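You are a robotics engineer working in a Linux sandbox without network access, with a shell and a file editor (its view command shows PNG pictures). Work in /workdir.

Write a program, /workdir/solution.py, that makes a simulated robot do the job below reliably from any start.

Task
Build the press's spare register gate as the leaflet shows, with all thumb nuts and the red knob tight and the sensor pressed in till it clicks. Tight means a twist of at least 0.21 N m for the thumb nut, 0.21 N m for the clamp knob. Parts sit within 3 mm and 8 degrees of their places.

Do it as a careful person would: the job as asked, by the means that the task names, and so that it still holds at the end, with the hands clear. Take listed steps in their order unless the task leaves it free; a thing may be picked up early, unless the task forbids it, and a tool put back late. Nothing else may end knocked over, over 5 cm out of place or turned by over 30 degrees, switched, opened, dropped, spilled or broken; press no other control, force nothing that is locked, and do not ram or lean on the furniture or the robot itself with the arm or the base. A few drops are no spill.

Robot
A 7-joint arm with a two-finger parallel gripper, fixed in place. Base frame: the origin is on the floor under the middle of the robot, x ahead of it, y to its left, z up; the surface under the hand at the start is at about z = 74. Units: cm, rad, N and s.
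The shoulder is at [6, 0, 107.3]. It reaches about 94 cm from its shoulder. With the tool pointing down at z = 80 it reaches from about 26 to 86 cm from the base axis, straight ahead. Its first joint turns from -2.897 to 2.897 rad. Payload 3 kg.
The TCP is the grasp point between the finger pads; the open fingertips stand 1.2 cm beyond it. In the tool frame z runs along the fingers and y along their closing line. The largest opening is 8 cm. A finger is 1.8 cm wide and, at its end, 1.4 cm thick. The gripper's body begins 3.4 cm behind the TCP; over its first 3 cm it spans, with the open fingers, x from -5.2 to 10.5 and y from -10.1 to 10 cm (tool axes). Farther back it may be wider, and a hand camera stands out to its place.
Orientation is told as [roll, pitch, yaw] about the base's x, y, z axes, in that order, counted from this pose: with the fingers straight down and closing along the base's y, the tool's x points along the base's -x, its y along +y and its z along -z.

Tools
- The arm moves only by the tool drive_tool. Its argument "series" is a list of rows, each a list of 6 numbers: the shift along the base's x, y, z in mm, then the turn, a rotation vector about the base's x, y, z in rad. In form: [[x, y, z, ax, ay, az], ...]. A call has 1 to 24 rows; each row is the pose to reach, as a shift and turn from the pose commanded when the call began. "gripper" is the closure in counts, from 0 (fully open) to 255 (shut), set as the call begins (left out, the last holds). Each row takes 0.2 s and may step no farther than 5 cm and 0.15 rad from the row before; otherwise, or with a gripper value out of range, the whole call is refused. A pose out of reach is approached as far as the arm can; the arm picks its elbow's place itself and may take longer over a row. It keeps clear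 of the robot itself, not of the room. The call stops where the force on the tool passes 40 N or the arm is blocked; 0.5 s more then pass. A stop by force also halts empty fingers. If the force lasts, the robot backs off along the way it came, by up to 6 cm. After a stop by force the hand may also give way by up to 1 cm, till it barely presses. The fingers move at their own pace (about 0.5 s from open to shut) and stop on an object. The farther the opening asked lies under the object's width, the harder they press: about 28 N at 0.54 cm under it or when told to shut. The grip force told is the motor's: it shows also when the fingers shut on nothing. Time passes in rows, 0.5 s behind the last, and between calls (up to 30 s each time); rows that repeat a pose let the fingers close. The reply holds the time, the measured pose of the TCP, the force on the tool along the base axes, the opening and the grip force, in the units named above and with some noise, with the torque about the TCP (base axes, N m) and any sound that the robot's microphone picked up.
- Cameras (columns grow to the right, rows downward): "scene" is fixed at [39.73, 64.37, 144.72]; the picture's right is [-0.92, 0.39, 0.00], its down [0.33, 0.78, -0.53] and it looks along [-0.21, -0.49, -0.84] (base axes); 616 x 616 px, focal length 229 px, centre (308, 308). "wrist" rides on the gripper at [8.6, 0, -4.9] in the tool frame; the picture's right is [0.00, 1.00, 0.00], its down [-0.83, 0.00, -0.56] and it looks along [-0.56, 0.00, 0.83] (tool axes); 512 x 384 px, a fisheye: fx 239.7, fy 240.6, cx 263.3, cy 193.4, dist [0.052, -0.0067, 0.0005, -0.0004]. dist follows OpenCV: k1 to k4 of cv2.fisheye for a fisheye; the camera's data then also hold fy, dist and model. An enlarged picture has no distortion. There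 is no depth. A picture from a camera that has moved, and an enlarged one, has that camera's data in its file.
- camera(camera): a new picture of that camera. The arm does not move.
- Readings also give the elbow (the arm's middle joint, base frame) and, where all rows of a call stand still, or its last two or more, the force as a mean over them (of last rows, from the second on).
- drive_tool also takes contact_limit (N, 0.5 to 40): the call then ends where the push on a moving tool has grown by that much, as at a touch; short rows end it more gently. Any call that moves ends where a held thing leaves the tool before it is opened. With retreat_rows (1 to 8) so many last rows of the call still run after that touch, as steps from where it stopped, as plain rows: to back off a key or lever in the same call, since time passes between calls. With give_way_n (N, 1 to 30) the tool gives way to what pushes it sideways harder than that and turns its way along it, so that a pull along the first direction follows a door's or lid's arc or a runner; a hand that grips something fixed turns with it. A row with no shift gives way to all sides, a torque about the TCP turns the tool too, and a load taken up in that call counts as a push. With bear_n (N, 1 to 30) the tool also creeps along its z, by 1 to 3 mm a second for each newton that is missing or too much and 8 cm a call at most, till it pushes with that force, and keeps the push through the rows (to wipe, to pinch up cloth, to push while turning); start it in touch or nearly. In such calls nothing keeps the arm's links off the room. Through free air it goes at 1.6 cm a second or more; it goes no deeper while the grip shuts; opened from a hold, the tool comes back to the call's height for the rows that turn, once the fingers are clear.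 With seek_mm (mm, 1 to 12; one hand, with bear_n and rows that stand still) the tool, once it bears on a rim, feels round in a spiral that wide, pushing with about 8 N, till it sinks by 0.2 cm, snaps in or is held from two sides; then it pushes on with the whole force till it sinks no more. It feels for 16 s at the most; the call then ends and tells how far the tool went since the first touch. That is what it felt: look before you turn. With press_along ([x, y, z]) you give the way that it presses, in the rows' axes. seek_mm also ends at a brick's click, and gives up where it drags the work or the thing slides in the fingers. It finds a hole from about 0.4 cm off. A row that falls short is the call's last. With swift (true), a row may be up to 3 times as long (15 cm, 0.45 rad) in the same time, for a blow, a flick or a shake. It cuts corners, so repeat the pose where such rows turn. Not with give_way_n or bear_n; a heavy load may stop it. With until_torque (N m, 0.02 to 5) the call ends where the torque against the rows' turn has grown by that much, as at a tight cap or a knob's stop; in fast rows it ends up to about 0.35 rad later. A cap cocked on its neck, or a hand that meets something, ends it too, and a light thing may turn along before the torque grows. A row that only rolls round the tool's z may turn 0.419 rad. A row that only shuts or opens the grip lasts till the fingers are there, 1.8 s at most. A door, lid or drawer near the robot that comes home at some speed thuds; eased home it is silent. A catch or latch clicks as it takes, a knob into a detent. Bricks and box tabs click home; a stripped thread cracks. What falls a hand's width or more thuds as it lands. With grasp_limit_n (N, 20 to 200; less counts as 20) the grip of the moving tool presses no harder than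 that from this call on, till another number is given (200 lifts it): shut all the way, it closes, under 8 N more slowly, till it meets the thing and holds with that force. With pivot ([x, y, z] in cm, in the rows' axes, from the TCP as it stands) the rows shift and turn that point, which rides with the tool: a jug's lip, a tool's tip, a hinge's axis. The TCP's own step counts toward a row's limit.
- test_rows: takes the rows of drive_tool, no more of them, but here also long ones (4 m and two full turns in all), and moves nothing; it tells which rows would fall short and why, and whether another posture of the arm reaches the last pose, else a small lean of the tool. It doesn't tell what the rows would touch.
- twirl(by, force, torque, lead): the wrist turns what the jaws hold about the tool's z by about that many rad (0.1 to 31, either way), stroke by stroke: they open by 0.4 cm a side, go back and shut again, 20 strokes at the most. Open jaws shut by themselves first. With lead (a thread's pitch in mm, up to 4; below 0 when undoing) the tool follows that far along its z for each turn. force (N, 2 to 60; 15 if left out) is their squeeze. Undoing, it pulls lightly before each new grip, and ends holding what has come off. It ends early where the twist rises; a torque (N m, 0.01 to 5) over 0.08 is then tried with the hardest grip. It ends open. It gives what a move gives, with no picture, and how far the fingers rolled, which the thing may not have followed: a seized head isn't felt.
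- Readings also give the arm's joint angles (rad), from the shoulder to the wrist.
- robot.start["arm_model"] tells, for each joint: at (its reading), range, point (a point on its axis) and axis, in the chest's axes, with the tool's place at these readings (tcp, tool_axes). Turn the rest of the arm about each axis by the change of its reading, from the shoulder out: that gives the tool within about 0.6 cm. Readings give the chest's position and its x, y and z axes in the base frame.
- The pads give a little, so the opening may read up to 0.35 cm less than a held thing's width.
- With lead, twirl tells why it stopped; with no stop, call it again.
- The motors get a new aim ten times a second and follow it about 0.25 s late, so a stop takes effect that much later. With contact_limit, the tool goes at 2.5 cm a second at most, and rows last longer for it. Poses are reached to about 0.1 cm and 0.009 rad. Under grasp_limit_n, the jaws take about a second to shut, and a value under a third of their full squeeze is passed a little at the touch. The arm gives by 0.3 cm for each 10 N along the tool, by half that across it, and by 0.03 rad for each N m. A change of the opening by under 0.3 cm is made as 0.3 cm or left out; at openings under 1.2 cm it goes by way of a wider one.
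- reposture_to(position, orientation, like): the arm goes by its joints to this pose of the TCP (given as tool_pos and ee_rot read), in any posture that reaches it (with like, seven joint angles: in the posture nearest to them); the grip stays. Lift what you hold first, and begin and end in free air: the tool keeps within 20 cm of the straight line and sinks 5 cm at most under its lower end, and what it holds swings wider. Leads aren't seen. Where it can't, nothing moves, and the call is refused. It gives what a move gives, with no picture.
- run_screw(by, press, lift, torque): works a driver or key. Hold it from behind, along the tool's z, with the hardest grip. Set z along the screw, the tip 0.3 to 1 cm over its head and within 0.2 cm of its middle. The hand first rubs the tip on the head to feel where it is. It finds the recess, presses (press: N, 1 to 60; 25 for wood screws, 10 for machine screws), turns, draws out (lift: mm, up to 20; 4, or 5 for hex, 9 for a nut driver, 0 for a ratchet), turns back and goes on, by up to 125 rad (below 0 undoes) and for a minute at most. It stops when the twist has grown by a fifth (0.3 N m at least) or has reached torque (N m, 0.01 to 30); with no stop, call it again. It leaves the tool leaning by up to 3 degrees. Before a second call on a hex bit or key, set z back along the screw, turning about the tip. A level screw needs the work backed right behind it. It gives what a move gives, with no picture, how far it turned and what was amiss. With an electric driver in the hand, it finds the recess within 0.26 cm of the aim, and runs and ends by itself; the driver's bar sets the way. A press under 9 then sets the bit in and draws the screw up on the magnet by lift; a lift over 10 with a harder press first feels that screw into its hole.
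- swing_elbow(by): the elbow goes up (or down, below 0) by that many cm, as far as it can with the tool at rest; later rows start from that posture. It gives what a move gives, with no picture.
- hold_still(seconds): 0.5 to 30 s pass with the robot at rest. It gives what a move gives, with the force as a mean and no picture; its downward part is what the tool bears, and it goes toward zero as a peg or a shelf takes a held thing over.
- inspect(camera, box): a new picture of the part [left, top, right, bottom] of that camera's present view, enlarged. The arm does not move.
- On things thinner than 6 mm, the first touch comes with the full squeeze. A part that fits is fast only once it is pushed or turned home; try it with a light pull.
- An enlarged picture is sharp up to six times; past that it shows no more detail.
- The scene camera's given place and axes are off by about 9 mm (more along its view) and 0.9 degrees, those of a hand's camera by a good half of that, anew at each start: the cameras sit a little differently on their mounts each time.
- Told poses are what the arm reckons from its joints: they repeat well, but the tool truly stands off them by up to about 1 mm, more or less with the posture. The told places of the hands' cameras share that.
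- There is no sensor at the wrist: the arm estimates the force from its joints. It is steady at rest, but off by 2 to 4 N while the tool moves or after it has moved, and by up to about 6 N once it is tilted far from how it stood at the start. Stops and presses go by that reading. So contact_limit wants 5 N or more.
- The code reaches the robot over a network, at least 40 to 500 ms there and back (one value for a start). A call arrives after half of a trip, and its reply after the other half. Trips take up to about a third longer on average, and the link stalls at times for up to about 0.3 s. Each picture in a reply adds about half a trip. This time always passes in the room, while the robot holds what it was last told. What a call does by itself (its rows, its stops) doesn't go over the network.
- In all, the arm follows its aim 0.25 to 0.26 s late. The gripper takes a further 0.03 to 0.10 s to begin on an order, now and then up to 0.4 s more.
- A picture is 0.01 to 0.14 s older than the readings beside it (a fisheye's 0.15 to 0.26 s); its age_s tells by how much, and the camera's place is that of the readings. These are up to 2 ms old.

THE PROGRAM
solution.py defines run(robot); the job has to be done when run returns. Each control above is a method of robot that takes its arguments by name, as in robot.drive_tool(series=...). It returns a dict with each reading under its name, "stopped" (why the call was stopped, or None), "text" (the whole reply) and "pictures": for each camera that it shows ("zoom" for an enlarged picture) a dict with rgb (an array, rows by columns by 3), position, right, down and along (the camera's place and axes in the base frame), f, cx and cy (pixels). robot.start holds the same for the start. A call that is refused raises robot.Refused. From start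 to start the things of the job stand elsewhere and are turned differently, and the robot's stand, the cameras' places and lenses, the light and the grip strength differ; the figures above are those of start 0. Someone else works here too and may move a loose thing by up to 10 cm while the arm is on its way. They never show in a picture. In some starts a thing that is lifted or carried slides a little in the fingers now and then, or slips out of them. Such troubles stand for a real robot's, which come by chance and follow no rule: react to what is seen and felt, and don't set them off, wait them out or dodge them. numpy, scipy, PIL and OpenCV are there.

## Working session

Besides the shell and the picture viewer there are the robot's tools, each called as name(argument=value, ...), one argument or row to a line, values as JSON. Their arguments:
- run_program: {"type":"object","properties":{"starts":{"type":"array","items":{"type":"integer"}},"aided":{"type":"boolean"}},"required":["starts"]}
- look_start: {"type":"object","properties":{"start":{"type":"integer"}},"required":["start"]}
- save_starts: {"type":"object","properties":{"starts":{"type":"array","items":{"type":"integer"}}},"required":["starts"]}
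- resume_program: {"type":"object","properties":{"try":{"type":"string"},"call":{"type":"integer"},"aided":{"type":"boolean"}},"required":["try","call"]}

Start 0 reads:
time: 0.0
tool_pos: [42.65, 13.06, 113.18]
ee_rot: [0.0, 0.0, 0.0]
ft_force: [0.0, 0.0, 0.0]
torque: [0.0, 0.0, 0.0]
gripper_width: 8.01
gripper_force: 0.1
joint angles: [0.298, -0.531, 0.037, 2.436, 0.019, 1.236, 0.325]
elbow: [-2.59, -2.3, 138.71]
chest position: [-0.0, 0.02, 107.31]
chest axes: [[1.0, 0.0, 0.0], [0.0, 1.0, 0.0], [0.0, 0.0, 1.0]]
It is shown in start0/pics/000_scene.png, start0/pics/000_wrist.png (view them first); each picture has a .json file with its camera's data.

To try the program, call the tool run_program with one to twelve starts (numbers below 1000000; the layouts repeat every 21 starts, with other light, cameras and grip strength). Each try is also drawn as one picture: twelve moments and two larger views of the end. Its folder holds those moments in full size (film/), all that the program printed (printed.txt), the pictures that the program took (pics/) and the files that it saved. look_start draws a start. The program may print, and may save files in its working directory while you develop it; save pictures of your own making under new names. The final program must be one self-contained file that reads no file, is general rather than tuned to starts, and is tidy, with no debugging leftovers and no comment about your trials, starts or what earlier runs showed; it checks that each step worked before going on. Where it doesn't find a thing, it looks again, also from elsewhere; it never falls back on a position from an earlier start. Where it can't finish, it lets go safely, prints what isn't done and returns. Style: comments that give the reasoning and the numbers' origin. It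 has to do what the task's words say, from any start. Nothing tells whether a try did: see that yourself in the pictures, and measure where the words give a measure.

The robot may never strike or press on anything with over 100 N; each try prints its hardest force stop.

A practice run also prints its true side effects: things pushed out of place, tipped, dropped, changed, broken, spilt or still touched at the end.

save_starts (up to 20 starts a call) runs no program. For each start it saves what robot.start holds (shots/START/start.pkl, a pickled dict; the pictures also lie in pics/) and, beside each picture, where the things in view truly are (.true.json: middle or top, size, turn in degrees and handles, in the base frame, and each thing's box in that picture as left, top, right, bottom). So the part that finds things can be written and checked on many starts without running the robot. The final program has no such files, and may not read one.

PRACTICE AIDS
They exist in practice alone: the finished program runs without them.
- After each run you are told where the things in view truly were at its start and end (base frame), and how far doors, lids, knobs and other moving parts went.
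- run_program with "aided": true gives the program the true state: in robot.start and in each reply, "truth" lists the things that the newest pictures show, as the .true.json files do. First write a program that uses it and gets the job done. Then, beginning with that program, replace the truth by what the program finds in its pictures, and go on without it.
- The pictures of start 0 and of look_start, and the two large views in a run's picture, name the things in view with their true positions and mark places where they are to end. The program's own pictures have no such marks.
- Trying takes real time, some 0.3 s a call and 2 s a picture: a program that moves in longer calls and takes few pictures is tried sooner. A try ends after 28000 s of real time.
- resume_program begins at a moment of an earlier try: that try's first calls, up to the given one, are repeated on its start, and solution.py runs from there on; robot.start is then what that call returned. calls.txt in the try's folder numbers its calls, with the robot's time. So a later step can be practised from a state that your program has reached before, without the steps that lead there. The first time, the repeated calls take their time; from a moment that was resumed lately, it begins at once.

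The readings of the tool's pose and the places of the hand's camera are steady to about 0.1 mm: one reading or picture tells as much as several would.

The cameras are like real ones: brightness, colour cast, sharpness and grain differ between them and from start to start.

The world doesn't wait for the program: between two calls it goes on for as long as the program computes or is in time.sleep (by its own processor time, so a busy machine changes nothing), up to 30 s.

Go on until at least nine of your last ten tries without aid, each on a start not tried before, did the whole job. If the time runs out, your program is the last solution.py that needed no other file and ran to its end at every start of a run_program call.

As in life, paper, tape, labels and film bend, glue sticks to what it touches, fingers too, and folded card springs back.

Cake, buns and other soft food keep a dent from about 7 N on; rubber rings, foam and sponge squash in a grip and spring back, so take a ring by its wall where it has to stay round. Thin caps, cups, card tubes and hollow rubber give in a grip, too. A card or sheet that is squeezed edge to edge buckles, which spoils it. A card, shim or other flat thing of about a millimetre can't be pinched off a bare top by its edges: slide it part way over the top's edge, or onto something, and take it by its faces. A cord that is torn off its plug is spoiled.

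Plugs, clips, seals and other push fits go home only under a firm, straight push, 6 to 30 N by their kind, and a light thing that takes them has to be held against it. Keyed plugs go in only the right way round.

```bash
cd /workdir; ls -laR . | head -50; cat start0/pics/*.json; nproc; free -g; python3 -V
```

```text
.:
total 16
drwxr-xr-x  4 agent agent 4096 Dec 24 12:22 .
drwxr-xr-x 22 root  root  4096 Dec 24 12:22 ..
drwxr-xr-x  2 agent agent 4096 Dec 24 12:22 pics
drwxr-xr-x  3 agent agent 4096 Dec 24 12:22 start0

./pics:
total 8
drwxr-xr-x 2 agent agent 4096 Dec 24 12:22 .
drwxr-xr-x 4 agent agent 4096 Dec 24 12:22 ..

./start0:
total 12
drwxr-xr-x 3 agent agent 4096 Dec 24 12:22 .
drwxr-xr-x 4 agent agent 4096 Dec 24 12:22 ..
drwxr-xr-x 2 agent agent 4096 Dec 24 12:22 pics

./start0/pics:
total 948
drwxr-xr-x 2 agent agent   4096 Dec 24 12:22 .
drwxr-xr-x 3 agent agent   4096 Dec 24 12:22 ..
-rw-r--r-- 1 agent agent    195 Jan  1  1970 000_scene.json
-rw-r--r-- 1 agent agent 623458 Jan  1  1970 000_scene.png
-rw-r--r-- 1 agent agent    269 Jan  1  1970 000_wrist.json
-rw-r--r-- 1 agent agent 324952 Jan  1  1970 000_wrist.png
{"position": [39.73, 64.37, 144.72], "right": [-0.9198, 0.3924, 0.0], "down": [0.3315, 0.7772, -0.5348], "along": [-0.2099, -0.4919, -0.845], "f": 228.6, "cx": 308.0, "cy": 308.0, "age_s": 0.107}{"position": [34.16, 13.15, 118.03], "right": [-0.0009, 1.0, -0.0003], "down": [0.8267, 0.001, 0.5627], "along": [0.5627, 0.0002, -0.8267], "f": 239.7, "cx": 263.3, "cy": 193.4, "fy": 240.6, "dist": [0.052, -0.0067, 0.0005, -0.0004], "model": "fisheye", "age_s": 0.211}2
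               total        used        free      shared  buff/cache   available
Mem:               3           0           3           0           0           3
Swap:              0           0           0
Python 3.13.15
```

View /workdir/start0/pics/000_scene.png

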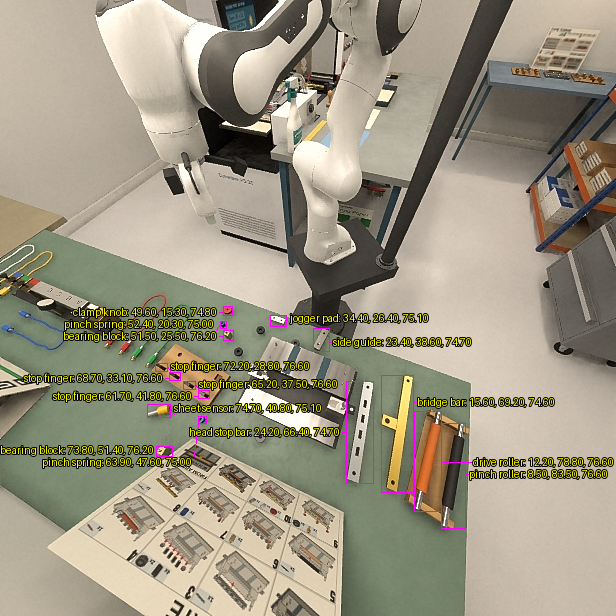

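View /workdir/start0/pics/000_wrist.png

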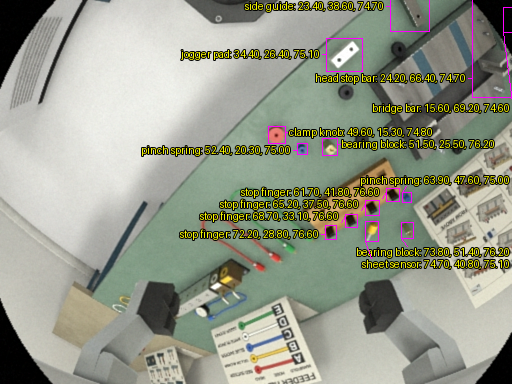

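save_starts(
  starts=[0,1,2,3,4,5,6,7,8,9,10,11,12,13,14,15,16,17,18,19],
)

```text
shots/0: start.pkl, pics/000_scene.true.json, pics/000_wrist.true.json
shots/1: start.pkl, pics/000_scene.true.json, pics/000_wrist.true.json
shots/2: start.pkl, pics/000_scene.true.json, pics/000_wrist.true.json
shots/3: start.pkl, pics/000_scene.true.json, pics/000_wrist.true.json
shots/4: start.pkl, pics/000_scene.true.json, pics/000_wrist.true.json
shots/5: start.pkl, pics/000_scene.true.json, pics/000_wrist.true.json
shots/6: start.pkl, pics/000_scene.true.json, pics/000_wrist.true.json
shots/7: start.pkl, pics/000_scene.true.json, pics/000_wrist.true.json
shots/8: start.pkl, pics/000_scene.true.json, pics/000_wrist.true.json
shots/9: start.pkl, pics/000_scene.true.json, pics/000_wrist.true.json
shots/10: start.pkl, pics/000_scene.true.json, pics/000_wrist.true.json
shots/11: start.pkl, pics/000_scene.true.json, pics/000_wrist.true.json
shots/12: start.pkl, pics/000_scene.true.json, pics/000_wrist.true.json
shots/13: start.pkl, pics/000_scene.true.json, pics/000_wrist.true.json
shots/14: start.pkl, pics/000_scene.true.json, pics/000_wrist.true.json
shots/15: start.pkl, pics/000_scene.true.json, pics/000_wrist.true.json
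shots/16: start.pkl, pics/000_scene.true.json, pics/000_wrist.true.json
shots/17: start.pkl, pics/000_scene.true.json, pics/000_wrist.true.json
shots/18: start.pkl, pics/000_scene.true.json, pics/000_wrist.true.json
shots/19: start.pkl, pics/000_scene.true.json, pics/000_wrist.true.json
```

look_start(
  start=1,
)

```text
time: 0.0
tool_pos: [37.66, 30.56, 107.38]
ee_rot: [0.0, 0.0, 0.0]
ft_force: [0.0, 0.0, 0.0]
torque: [0.0, 0.0, 0.0]
gripper_width: 8.01
gripper_force: 0.1
joint angles: [0.744, -0.325, 0.023, 2.412, 0.009, 1.054, 0.761]
elbow: [4.19, -1.39, 139.9]
chest position: [0.0, -0.01, 107.29]
chest axes: [[1.0, 0.0, 0.0], [0.0, 1.0, 0.0], [0.0, 0.0, 1.0]]
pictures: runs/002_start1/pics/000_scene.png, runs/002_start1/pics/000_wrist.png
```

```bash
cd /workdir; ls -R shots/0 runs; cat shots/0/pics/000_scene.true.json; echo; python3 -c "
import pickle
d=pickle.load(open('shots/0/start.pkl','rb'))
for k,v in d.items():
    if k!='pictures': print(k, v)
for k,v in d['pictures'].items(): print(k, {a:(b if a!='rgb' else b.shape) for a,b in v.items()})
"; pip list 2>/dev/null
```

```text
runs:
002_start1

runs/002_start1:
pics

runs/002_start1/pics:
000_scene.json
000_scene.png
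000_wrist.json
000_wrist.png

shots/0:
pics
start.pkl

shots/0/pics:
000_scene.json
000_scene.png
000_scene.true.json
000_wrist.json
000_wrist.png
000_wrist.true.json
{"time_s": 0.0, "things": [{"name": "drive roller", "centre": [12.2, 78.8, 76.6], "size": [23.3, 2.4, 2.4], "yaw": 38.0, "tilt": 11, "foot_top_z": [75.2, 78.0], "box": [414, 411, 441, 511]}, {"name": "pinch roller", "centre": [8.5, 83.5, 76.6], "size": [23.3, 2.4, 2.4], "yaw": 38.0, "tilt": 11, "foot_top_z": [75.2, 78.0], "box": [441, 423, 465, 528]}, {"name": "bridge bar", "centre": [15.6, 69.2, 74.6], "size": [29.2, 6.4, 1.2], "yaw": 46.0, "tilt": 0, "foot_top_z": [74.0, 75.2], "box": [381, 375, 413, 492]}, {"name": "head stop bar", "centre": [24.2, 66.4, 74.7], "size": [24.8, 2.8, 1.4], "yaw": 50.0, "tilt": 0, "foot_top_z": [74.0, 75.4], "box": [346, 381, 373, 483]}, {"name": "stop finger", "centre": [61.7, 41.8, 76.6], "size": [2.0, 0.8, 4.0], "yaw": -51.0, "tilt": 0, "foot_top_z": [74.6, 78.6], "box": [198, 390, 209, 398]}, {"name": "stop finger", "centre": [65.2, 37.5, 76.6], "size": [2.0, 0.8, 4.0], "yaw": -51.0, "tilt": 0, "foot_top_z": [74.6, 78.6], "box": [183, 381, 195, 389]}, {"name": "stop finger", "centre": [68.7, 33.1, 76.6], "size": [2.0, 0.8, 4.0], "yaw": -51.0, "tilt": 0, "foot_top_z": [74.6, 78.6], "box": [169, 372, 180, 380]}, {"name": "stop finger", "centre": [72.2, 28.8, 76.6], "size": [2.0, 0.8, 4.0], "yaw": -51.0, "tilt": 0, "foot_top_z": [74.6, 78.6], "box": [155, 363, 167, 371]}, {"name": "bearing block", "centre": [73.8, 51.4, 76.2], "size": [1.7, 1.7, 4.5], "yaw": -135.0, "tilt": 0, "foot_top_z": [74.0, 78.5], "box": [156, 446, 172, 456]}, {"name": "pinch spring", "centre": [52.4, 20.3, 75.0], "size": [1.6, 1.6, 2.0], "yaw": -118.0, "tilt": 0, "foot_top_z": [74.0, 76.0], "box": [220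, 321, 226, 328]}, {"name": "bearing block", "centre": [51.5, 25.5, 76.2], "size": [1.7, 1.7, 4.5], "yaw": -133.0, "tilt": 0, "foot_top_z": [74.0, 78.5], "box": [223, 330, 233, 340]}, {"name": "pinch spring", "centre": [63.9, 47.6, 75.0], "size": [1.6, 1.6, 2.0], "yaw": -110.0, "tilt": 0, "foot_top_z": [74.0, 76.0], "box": [198, 416, 206, 423]}, {"name": "side guide", "centre": [23.4, 38.6, 74.7], "size": [2.4, 7.6, 1.4], "yaw": 129.0, "tilt": 0, "foot_top_z": [74.0, 75.4], "box": [313, 328, 329, 351]}, {"name": "jogger pad", "centre": [34.4, 26.4, 75.1], "size": [1.8, 5.0, 2.2], "yaw": 46.0, "tilt": 0, "foot_top_z": [74.0, 76.2], "box": [270, 315, 286, 326]}, {"name": "clamp knob", "centre": [49.6, 15.3, 74.8], "size": [3.2, 3.2, 1.6], "yaw": -62.0, "tilt": 0, "foot_top_z": [74.0, 75.6], "box": [223, 306, 232, 315]}, {"name": "sheet sensor", "centre": [74.7, 40.8, 75.1], "size": [2.2, 2.2, 5.6], "yaw": 176.0, "tilt": 91, "foot_top_z": [74.0, 76.2], "box": [147, 404, 170, 417]}]}
stopped None
text time: 0.0
tool_pos: [42.65, 13.06, 113.18]
ee_rot: [0.0, 0.0, 0.0]
ft_force: [0.0, 0.0, 0.0]
torque: [0.0, 0.0, 0.0]
gripper_width: 8.01
gripper_force: 0.1
joint angles: [0.298, -0.531, 0.037, 2.436, 0.019, 1.236, 0.325]
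elbow: [-2.59, -2.3, 138.71]
chest position: [-0.0, 0.02, 107.31]
chest axes: [[1.0, 0.0, 0.0], [0.0, 1.0, 0.0], [0.0, 0.0, 1.0]]
time 0.0
tool_pos [42.65, 13.06, 113.18]
ee_rot [0.0, 0.0, 0.0]
ft_force [0.0, 0.0, 0.0]
torque [0.0, 0.0, 0.0]
gripper_width 8.01
gripper_force 0.1
joint angles [0.298, -0.531, 0.037, 2.436, 0.019, 1.236, 0.325]
elbow [-2.59, -2.3, 138.71]
chest position [-0.0, 0.02, 107.31]
chest axes [[1.0, 0.0, 0.0], [0.0, 1.0, 0.0], [0.0, 0.0, 1.0]]
arm_model {'at': [0.29863, -0.5311, 0.03735, 2.43665, 0.0199, 1.23552, 0.32393], 'range': [[-2.86234, 2.86234], [-1.72788, 1.72788], [-2.86234, 2.86234], [0.10472, 3.03687], [-2.86234, 2.86234], [-0.57596, 3.12414], [-3.64774, 2.07694]], 'point': [[6.0, 0.0, 0.0], [6.0, 0.0, 0.0], [-9.3, -4.71, 27.25], [-2.59, -2.32, 31.42], [34.3, 10.25, 26.59], [34.3, 10.25, 26.59], [42.65, 13.06, 15.89]], 'axis': [[0.0, 0.0, 1.0], [-0.2942, 0.9558, 0.0], [-0.484, -0.149, 0.8623], [-0.3248, 0.9456, -0.0189], [0.8952, 0.3009, -0.3287], [-0.3186, 0.9479, -0.0001], [0.0003, 0.0, -1.0]], 'slides': [False, False, False, False, False, False, False], 'tcp': [42.65, 13.06, 5.89], 'tool_axes': [[-1.0, -0.0003, -0.0003], [-0.0003, 1.0, 0.0], [0.0003, 0.0, -1.0]]}
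scene {'position': array([ 39.73,  64.37, 144.72]), 'right': array([-0.9198,  0.3924,  0.    ]), 'down': array([ 0.3315,  0.7772, -0.5348]), 'along': array([-0.2099, -0.4919, -0.845 ]), 'f': 228.6, 'cx': 308.0, 'cy': 308.0, 'age_s': 0.107, 'rgb': (616, 616, 3)}
wrist {'position': array([ 34.16,  13.15, 118.03]), 'right': array([-9.e-04,  1.e+00, -3.e-04]), 'down': array([0.8267, 0.001 , 0.5627]), 'along': array([ 5.627e-01,  2.000e-04, -8.267e-01]), 'f': 239.7, 'cx': 263.3, 'cy': 193.4, 'fy': 240.6, 'dist': array([ 0.052 , -0.0067,  0.0005, -0.0004]), 'model': 'fisheye', 'age_s': 0.211, 'rgb': (384, 512, 3)}
```

View /workdir/runs/002_start1/pics/000_scene.png

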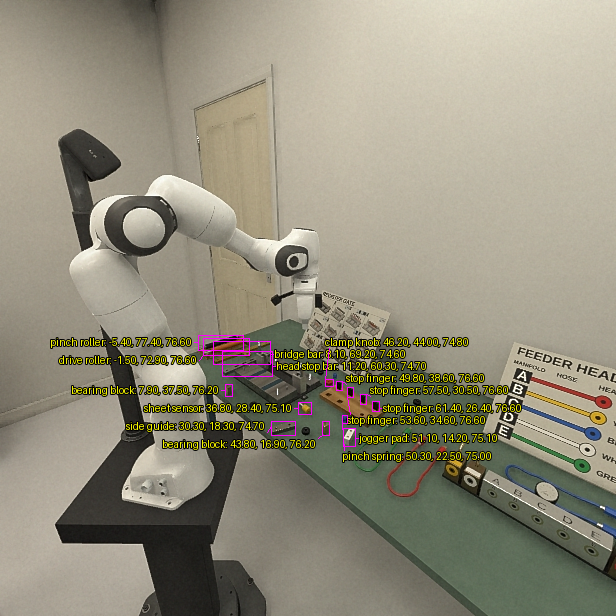

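View /workdir/runs/002_start1/pics/000_wrist.png

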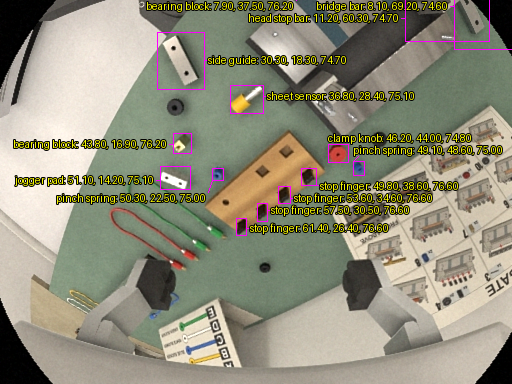

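```bash
cd /workdir; mkdir -p dev view; cat > dev/mont.py <<'E'
import pickle,numpy as np,sys,cv2
from PIL import Image
S=range(20)
for cam in ['scene','wrist']:
    ims=[pickle.load(open(f'shots/{s}/start.pkl','rb'))['pictures'][cam]['rgb'] for s in S]
    print([i.shape for i in ims])
    ims=[cv2.resize(i,(400,int(400*i.shape[0]/i.shape[1])),interpolation=cv2.INTER_AREA) for i in ims]
    H=max(i.shape[0] for i in ims)
    ims=[np.pad(i,((0,H-i.shape[0]),(0,0),(0,0))) for i in ims]
    Image.fromarray(np.vstack([np.hstack(ims[r*5:r*5+5]) for r in range(4)])).save(f'view/m_{cam}.png')
for s in S:
    d=pickle.load(open(f'shots/{s}/start.pkl','rb'))
    p=d['pictures']['scene'];w=d['pictures']['wrist']
    print(s,d['tool_pos'],d['ee_rot'],p['position'],p['f'],w['f'],w['cx'],w['cy'],w.get('dist'),w['position']-np.array(d['tool_pos']),w['along'], d['chest position'])
E
python3 dev/mont.py; python3 -m pip list 2>/dev/null; python3 -c "import cv2,scipy,numpy;print(cv2.__version__,scipy.__version__,numpy.__version__)"; which gcc g++ cc
```

```text
[(616, 616, 3), (616, 616, 3), (616, 616, 3), (616, 616, 3), (616, 616, 3), (616, 616, 3), (616, 616, 3), (616, 616, 3), (616, 616, 3), (616, 616, 3), (616, 616, 3), (616, 616, 3), (616, 616, 3), (616, 616, 3), (616, 616, 3), (616, 616, 3), (616, 616, 3), (616, 616, 3), (616, 616, 3), (616, 616, 3)]
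[(384, 512, 3), (384, 512, 3), (384, 512, 3), (384, 512, 3), (384, 512, 3), (384, 512, 3), (384, 512, 3), (384, 512, 3), (384, 512, 3), (384, 512, 3), (384, 512, 3), (384, 512, 3), (384, 512, 3), (384, 512, 3), (384, 512, 3), (384, 512, 3), (384, 512, 3), (384, 512, 3), (384, 512, 3), (384, 512, 3)]
0 [42.65, 13.06, 113.18] [0.0, 0.0, 0.0] [ 39.73  64.37 144.72] 228.6 239.7 263.3 193.4 [ 0.052  -0.0067  0.0005 -0.0004] [-8.49  0.09  4.85] [ 5.627e-01  2.000e-04 -8.267e-01] [-0.0, 0.02, 107.31]
1 [37.66, 30.56, 107.38] [0.0, 0.0, 0.0] [ 39.99 -63.8  145.36] 315.0 239.7 263.3 193.4 [ 0.052  -0.0067  0.0005 -0.0004] [-8.62 -0.1   4.86] [ 5.612e-01  3.000e-04 -8.277e-01] [0.0, -0.01, 107.29]
2 [39.08, 12.59, 109.35] [0.0, 0.0, 0.0] [  5.56 -49.17 144.99] 253.0 239.7 263.3 193.4 [ 0.052  -0.0067  0.0005 -0.0004] [-8.41 -0.04  4.86] [ 5.628e-01  8.000e-04 -8.266e-01] [-0.02, -0.01, 107.28]
3 [45.74, 10.89, 105.95] [-0.002, 0.0, 0.002] [ 22.29  49.8  144.57] 206.4 239.7 263.3 193.4 [ 0.052  -0.0067  0.0005 -0.0004] [-8.75 -0.07  4.87] [ 5.630e-01 -3.000e-04 -8.264e-01] [0.01, -0.02, 107.29]
4 [7.38, 41.1, 105.73] [0.0, 0.0, 0.0] [ 39.98 -49.15 144.85] 254.5 239.7 263.3 193.4 [ 0.052  -0.0067  0.0005 -0.0004] [-8.67 -0.14  4.88] [ 0.5624 -0.0011 -0.8269] [-0.01, 0.0, 107.3]
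5 [48.72, -3.01, 113.64] [0.0, 0.0, 0.002] [ 22.45 -49.27 144.86] 242.6 239.7 263.3 193.4 [ 0.052  -0.0067  0.0005 -0.0004] [-8.7   0.07  4.87] [ 5.621e-01  4.000e-04 -8.270e-01] [0.0, 0.01, 107.3]
6 [46.15, -14.12, 104.83] [0.0, 0.0, 0.0] [  5.75 -64.4  128.96] 303.7 239.7 263.3 193.4 [ 0.052  -0.0067  0.0005 -0.0004] [-8.8   0.01  4.86] [ 5.612e-01 -2.000e-04 -8.277e-01] [-0.0, 0.01, 107.3]
7 [11.35, 43.3, 113.02] [-0.001, 0.0, 0.003] [ 39.7   49.78 144.58] 237.4 239.7 263.3 193.4 [ 0.052  -0.0067  0.0005 -0.0004] [-8.42 -0.06  4.85] [ 0.5626  0.0025 -0.8267] [-0.0, -0.0, 107.29]
8 [51.76, 4.58, 114.27] [0.0, -0.002, 0.002] [ 40.05 -64.12 144.87] 270.9 239.7 263.3 193.4 [ 0.052  -0.0067  0.0005 -0.0004] [-8.77  0.04  4.84] [ 5.629e-01  2.000e-04 -8.265e-01] [0.01, -0.01, 107.29]
9 [27.61, 48.68, 112.55] [0.0, 0.0, 0.0] [ 39.59  64.3  128.81] 211.9 239.7 263.3 193.4 [ 0.052  -0.0067  0.0005 -0.0004] [-8.55  0.18  4.85] [ 5.632e-01  4.000e-04 -8.264e-01] [0.0, -0.01, 107.32]
10 [24.48, 43.68, 110.41] [0.0, 0.0, 0.0] [ 39.72  64.4  128.65] 206.4 239.7 263.3 193.4 [ 0.052  -0.0067  0.0005 -0.0004] [-8.57 -0.12  4.84] [ 0.5618  0.0015 -0.8273] [0.01, 0.0, 107.31]
11 [13.49, 45.03, 104.65] [0.002, 0.0, -0.002] [ 39.79  49.89 144.54] 259.6 239.7 263.3 193.4 [ 0.052  -0.0067  0.0005 -0.0004] [-8.49 -0.04  4.86] [ 5.618e-01  7.000e-04 -8.272e-01] [-0.0, 0.0, 107.32]
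12 [43.29, 23.06, 109.07] [0.0, 0.0, 0.0] [  5.58  64.73 144.65] 245.0 239.7 263.3 193.4 [ 0.052  -0.0067  0.0005 -0.0004] [-8.58  0.13  4.88] [ 5.627e-01 -3.000e-04 -8.266e-01] [-0.01, 0.01, 107.3]
13 [40.92, 21.04, 111.53] [0.0, 0.0, 0.0] [ 22.68 -49.18 129.1 ] 278.2 239.7 263.3 193.4 [ 0.052  -0.0067  0.0005 -0.0004] [-8.73 -0.12  4.86] [ 0.5625  0.0009 -0.8269] [0.01, 0.01, 107.29]
14 [1.65, 54.34, 111.51] [-0.002, 0.0, 0.0] [ 21.78  49.97 144.54] 206.4 239.7 263.3 193.4 [ 0.052  -0.0067  0.0005 -0.0004] [-8.46 -0.04  4.84] [ 0.562  -0.0015 -0.8272] [-0.0, -0.01, 107.31]
15 [35.27, 13.97, 111.87] [0.0, 0.0, 0.002] [ 22.58  64.34 128.87] 210.9 239.7 263.3 193.4 [ 0.052  -0.0067  0.0005 -0.0004] [-8.59  0.1   4.84] [ 0.5625  0.0013 -0.8267] [-0.01, -0.01, 107.3]
16 [37.96, -7.79, 106.9] [0.002, 0.0, 0.0] [  5.64  49.54 144.79] 288.3 239.7 263.3 193.4 [ 0.052  -0.0067  0.0005 -0.0004] [-8.79  0.05  4.85] [ 5.607e-01  2.000e-04 -8.280e-01] [-0.01, 0.0, 107.29]
17 [3.03, 53.47, 111.96] [0.0, 0.0, 0.0] [ 39.62  64.63 144.64] 238.2 239.7 263.3 193.4 [ 0.052  -0.0067  0.0005 -0.0004] [-8.61 -0.12  4.86] [ 5.628e-01  1.000e-04 -8.267e-01] [0.0, 0.01, 107.29]
18 [28.79, 43.89, 112.59] [-0.002, 0.0, -0.001] [ 39.94  64.4  128.67] 206.4 239.7 263.3 193.4 [ 0.052  -0.0067  0.0005 -0.0004] [-8.72 -0.09  4.85] [ 0.5609 -0.0009 -0.8279] [0.02, 0.02, 107.3]
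19 [8.86, 54.22, 105.14] [-0.002, 0.0, 0.0] [ 21.9   64.68 144.57] 279.2 239.7 263.3 193.4 [ 0.052  -0.0067  0.0005 -0.0004] [-8.51 -0.13  4.85] [ 0.5623 -0.0029 -0.827 ] [0.0, -0.01, 107.31]
4.12.0 1.16.1 2.3.5which: no gcc in (/usr/local/sbin:/usr/local/bin:/usr/sbin:/usr/bin:/sbin:/bin)
which: no g++ in (/usr/local/sbin:/usr/local/bin:/usr/sbin:/usr/bin:/sbin:/bin)
which: no cc in (/usr/local/sbin:/usr/local/bin:/usr/sbin:/usr/bin:/sbin:/bin)
```

View /workdir/view/m_scene.png

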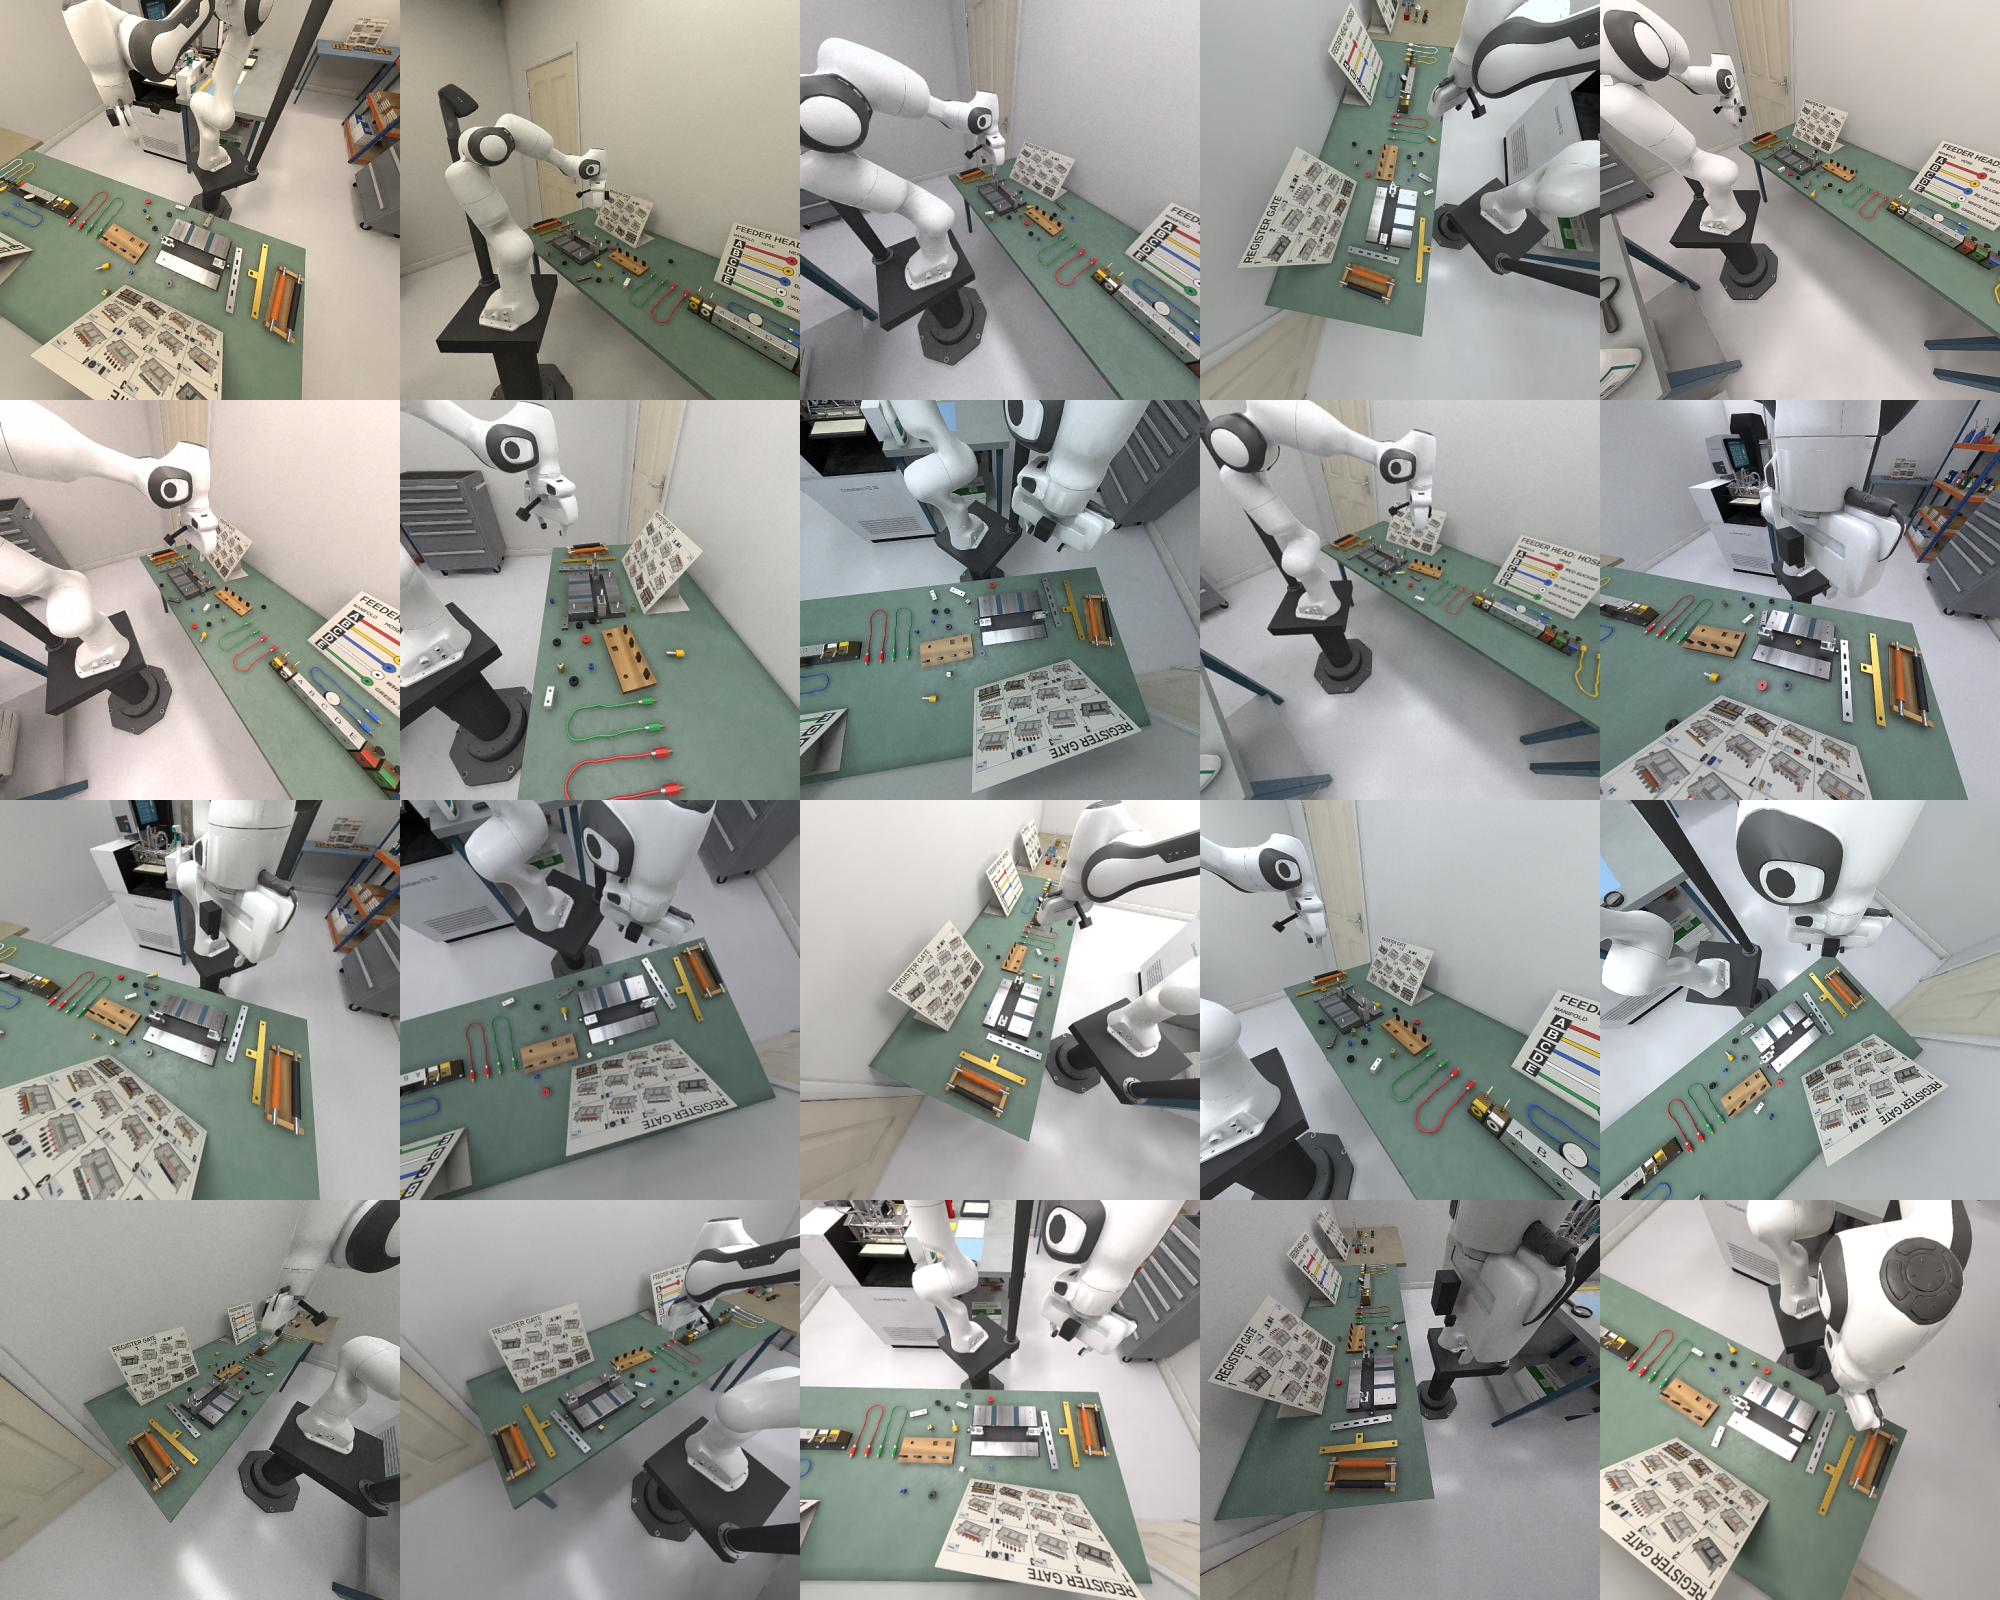

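View /workdir/view/m_wrist.png

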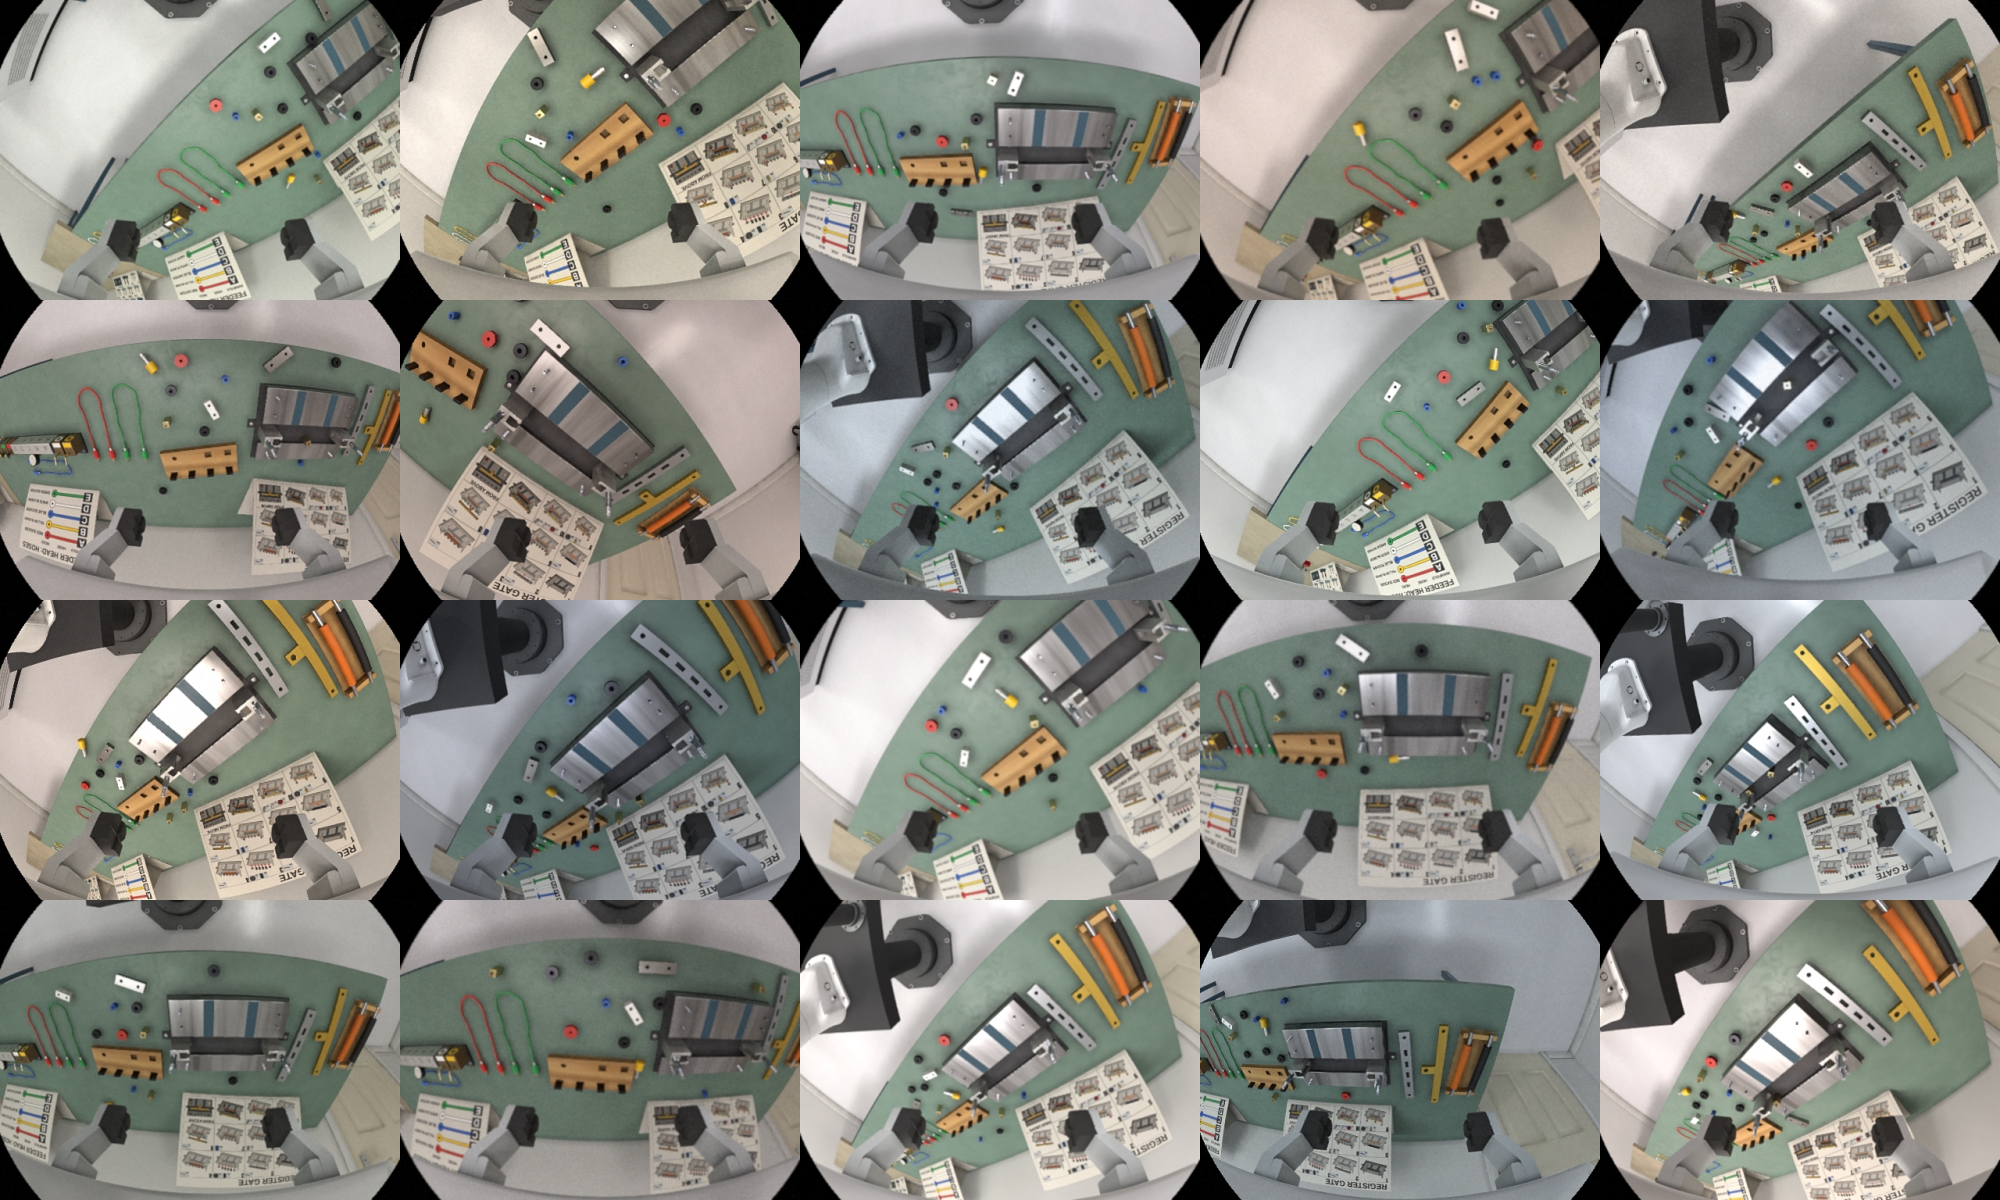

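```bash
cd /workdir; cat > dev/truths.py <<'E'
import json
for s in range(20):
    T={}
    for cam in ['scene','wrist']:
        for t in json.load(open(f'shots/{s}/pics/000_{cam}.true.json'))['things']:
            T[(t['name'],tuple(t['centre']))]=t
    print(s, '; '.join(f"{t['name'].split()[0][:5]}{t['name'].split()[-1][:3]} {t['centre'][0]},{t['centre'][1]},{t['centre'][2]} y{t['yaw']:.0f}"+(f" t{t['tilt']}" if t['tilt'] else '') for k,t in sorted(T.items())))
E
python3 dev/truths.py | head -8
cat > solution.py <<'E'
import numpy as np
def run(robot):
    print(robot.start.keys())
    r=robot.inspect(camera='scene',box=[40,320,300,560])
    print(r['text'])
    print({k:(v if k!='rgb' else v.shape) for k,v in r['pictures']['zoom'].items()})
    print(r.get('truth'))
E
```

```text
0 beariblo 51.5,25.5,76.2 y-133; beariblo 73.8,51.4,76.2 y-135; bridgbar 15.6,69.2,74.6 y46; clampkno 49.6,15.3,74.8 y-62; driverol 12.2,78.8,76.6 y38 t11; headbar 24.2,66.4,74.7 y50; joggepad 34.4,26.4,75.1 y46; pinchrol 8.5,83.5,76.6 y38 t11; pinchspr 52.4,20.3,75.0 y-118; pinchspr 63.9,47.6,75.0 y-110; sheetsen 74.7,40.8,75.1 y176 t91; sidegui 23.4,38.6,74.7 y129; stopfin 61.7,41.8,76.6 y-51; stopfin 65.2,37.5,76.6 y-51; stopfin 68.7,33.1,76.6 y-51; stopfin 72.2,28.8,76.6 y-51
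1 beariblo 7.9,37.5,76.2 y-42; beariblo 43.8,16.9,76.2 y-55; bridgbar 8.1,69.2,74.6 y41; clampkno 46.2,44.0,74.8 y-138; driverol -1.5,72.9,76.6 y41 t11; headbar 11.2,60.3,74.7 y45; joggepad 51.1,14.2,75.1 y-27; pinchrol -5.4,77.4,76.6 y41 t11; pinchspr 49.1,48.6,75.0 y12; pinchspr 50.3,22.5,75.0 y70; sheetsen 36.8,28.4,75.1 y-52 t91; sidegui 30.3,18.3,74.7 y112; stopfin 49.8,38.6,76.6 y-47; stopfin 53.6,34.6,76.6 y-47; stopfin 57.5,30.5,76.6 y-47; stopfin 61.4,26.4,76.6 y-47
2 beariblo 39.1,9.9,76.2 y-26; beariblo 54.6,2.9,76.2 y12; bridgbar 55.8,52.5,74.6 y0; clampkno 54.6,-3.5,74.8 y157; driverol 50.8,60.5,76.6 y4 t11; headbar 59.6,44.8,74.7 y-6; joggepad 40.1,14.6,75.1 y-110; pinchrol 50.4,66.5,76.6 y4 t11; pinchspr 52.5,-15.2,75.0 y171; sheetsen 65.7,6.1,75.1 y166 t91; sidegui 84.0,-2.7,74.7 y175; stopfin 66.7,1.8,76.6 y-86; stopfin 67.1,-3.8,76.6 y-86; stopfin 67.4,-9.4,76.6 y-86; stopfin 67.8,-15.0,76.6 y-86; thumbnut 48.6,5.8,74.8 y-160
3 beariblo 49.0,20.1,76.2 y152; beariblo 68.2,46.4,76.2 y-38; bridgbar 10.3,43.1,74.6 y-42; clampkno 59.2,44.7,74.8 y-148; driverol 16.0,70.4,76.6 y37 t11; headbar 22.5,64.7,74.7 y41; joggepad 31.3,24.2,75.1 y-12; pinchrol 12.4,75.2,76.6 y37 t11; pinchspr 43.3,28.2,75.0 y117; pinchspr 44.7,24.5,75.0 y85; sheetsen 56.6,0.9,75.1 y-169 t91; sidegui 39.1,19.9,74.7 y112; stopfin 55.1,39.4,76.6 y-44; stopfin 59.1,35.5,76.6 y-44; stopfin 63.2,31.6,76.6 y-44; stopfin 67.2,27.8,76.6 y-44
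4 beariblo 55.6,38.4,76.2 y-175; beariblo 56.1,23.6,76.2 y34; bridgbar 16.0,70.8,74.6 y41; clampkno 34.7,36.1,74.8 y161; driverol 12.3,79.5,76.6 y46 t11; headbar 21.7,63.9,74.7 y-126; joggepad 28.3,40.7,75.1 y-47; pinchrol 8.0,83.6,76.6 y46 t11; pinchspr 52.6,35.0,75.0 y-120; sheetsen 49.0,18.4,75.1 y-112 t91; sidegui 46.0,27.4,74.7 y-22; stopfin 63.0,48.2,76.6 y-45; stopfin 67.0,44.2,76.6 y-45; stopfin 71.0,40.3,76.6 y-45; stopfin 75.0,36.3,76.6 y-45; thumbnut 53.3,63.6,74.8 y-51
5 beariblo 59.8,-13.2,76.2 y-82; beariblo 64.7,25.6,76.8 y27; bridgbar 60.8,52.5,74.6 y0; clampkno 44.6,-8.9,74.8 y69; driverol 56.7,60.2,76.6 y0 t11; headbar 58.6,45.0,74.7 y-2; joggepad 56.6,-1.8,75.1 y-60; pinchrol 56.7,66.2,76.6 y0 t11; pinchspr 49.0,1.3,75.0 y34; pinchspr 73.8,27.1,75.0 y53; sheetsen 44.7,-16.7,75.1 y35 t91; sidegui 43.6,13.7,74.7 y-136; stopfin 74.8,3.7,76.6 y-82; stopfin 75.6,-1.9,76.6 y-82; stopfin 76.3,-7.4,76.6 y-82; stopfin 77.1,-13.0,76.6 y-82
6 beariblo 23.3,-37.2,76.2 y-171; beariblo 58.8,-40.3,76.2 y39; bridgbar 76.6,-2.3,74.6 y-45; clampkno 36.1,-35.7,74.8 y117; driverol 83.4,4.2,76.6 y-38 t11; headbar 69.1,-4.8,74.7 y-47; joggepad 15.7,-40.9,75.1 y128; pinchrol 87.0,9.0,76.6 y-38 t11; pinchspr 29.5,-43.6,75.0 y-154; pinchspr 42.2,-11.4,75.0 y-172; sheetsen 49.7,-61.4,75.1 y-53 t91; sidegui 37.7,-23.8,74.7 y-47; stopfin 36.7,-58.1,76.6 y-126; stopfin 40.0,-53.5,76.6 y-126; stopfin 43.3,-49.0,76.6 y-126; stopfin 46.6,-44.5,76.6 y-126
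7 beariblo 32.0,26.4,76.2 y-5; beariblo 59.8,40.4,76.2 y-48; bridgbar 5.4,65.9,74.6 y45; clampkno 18.2,29.7,74.8 y-6; driverol 3.5,76.3,76.6 y36 t11; headbar 7.5,57.0,74.7 y49; joggepad 39.5,11.0,75.1 y-26; pinchrol -0.1,81.1,76.6 y36 t11; pinchspr 48.7,19.3,75.0 y-162; pinchspr 56.5,17.1,75.0 y-42; sheetsen 71.3,40.2,75.1 y125 t91; sidegui 31.2,18.7,74.7 y14; stopfin 49.3,40.7,76.6 y-41; stopfin 53.5,37.0,76.6 y-41; stopfin 57.8,33.3,76.6 y-41; stopfin 62.0,29.6,76.6 y-41Exception ignored on flushing sys.stdout:
BrokenPipeError: [Errno 32] Broken pipe
```

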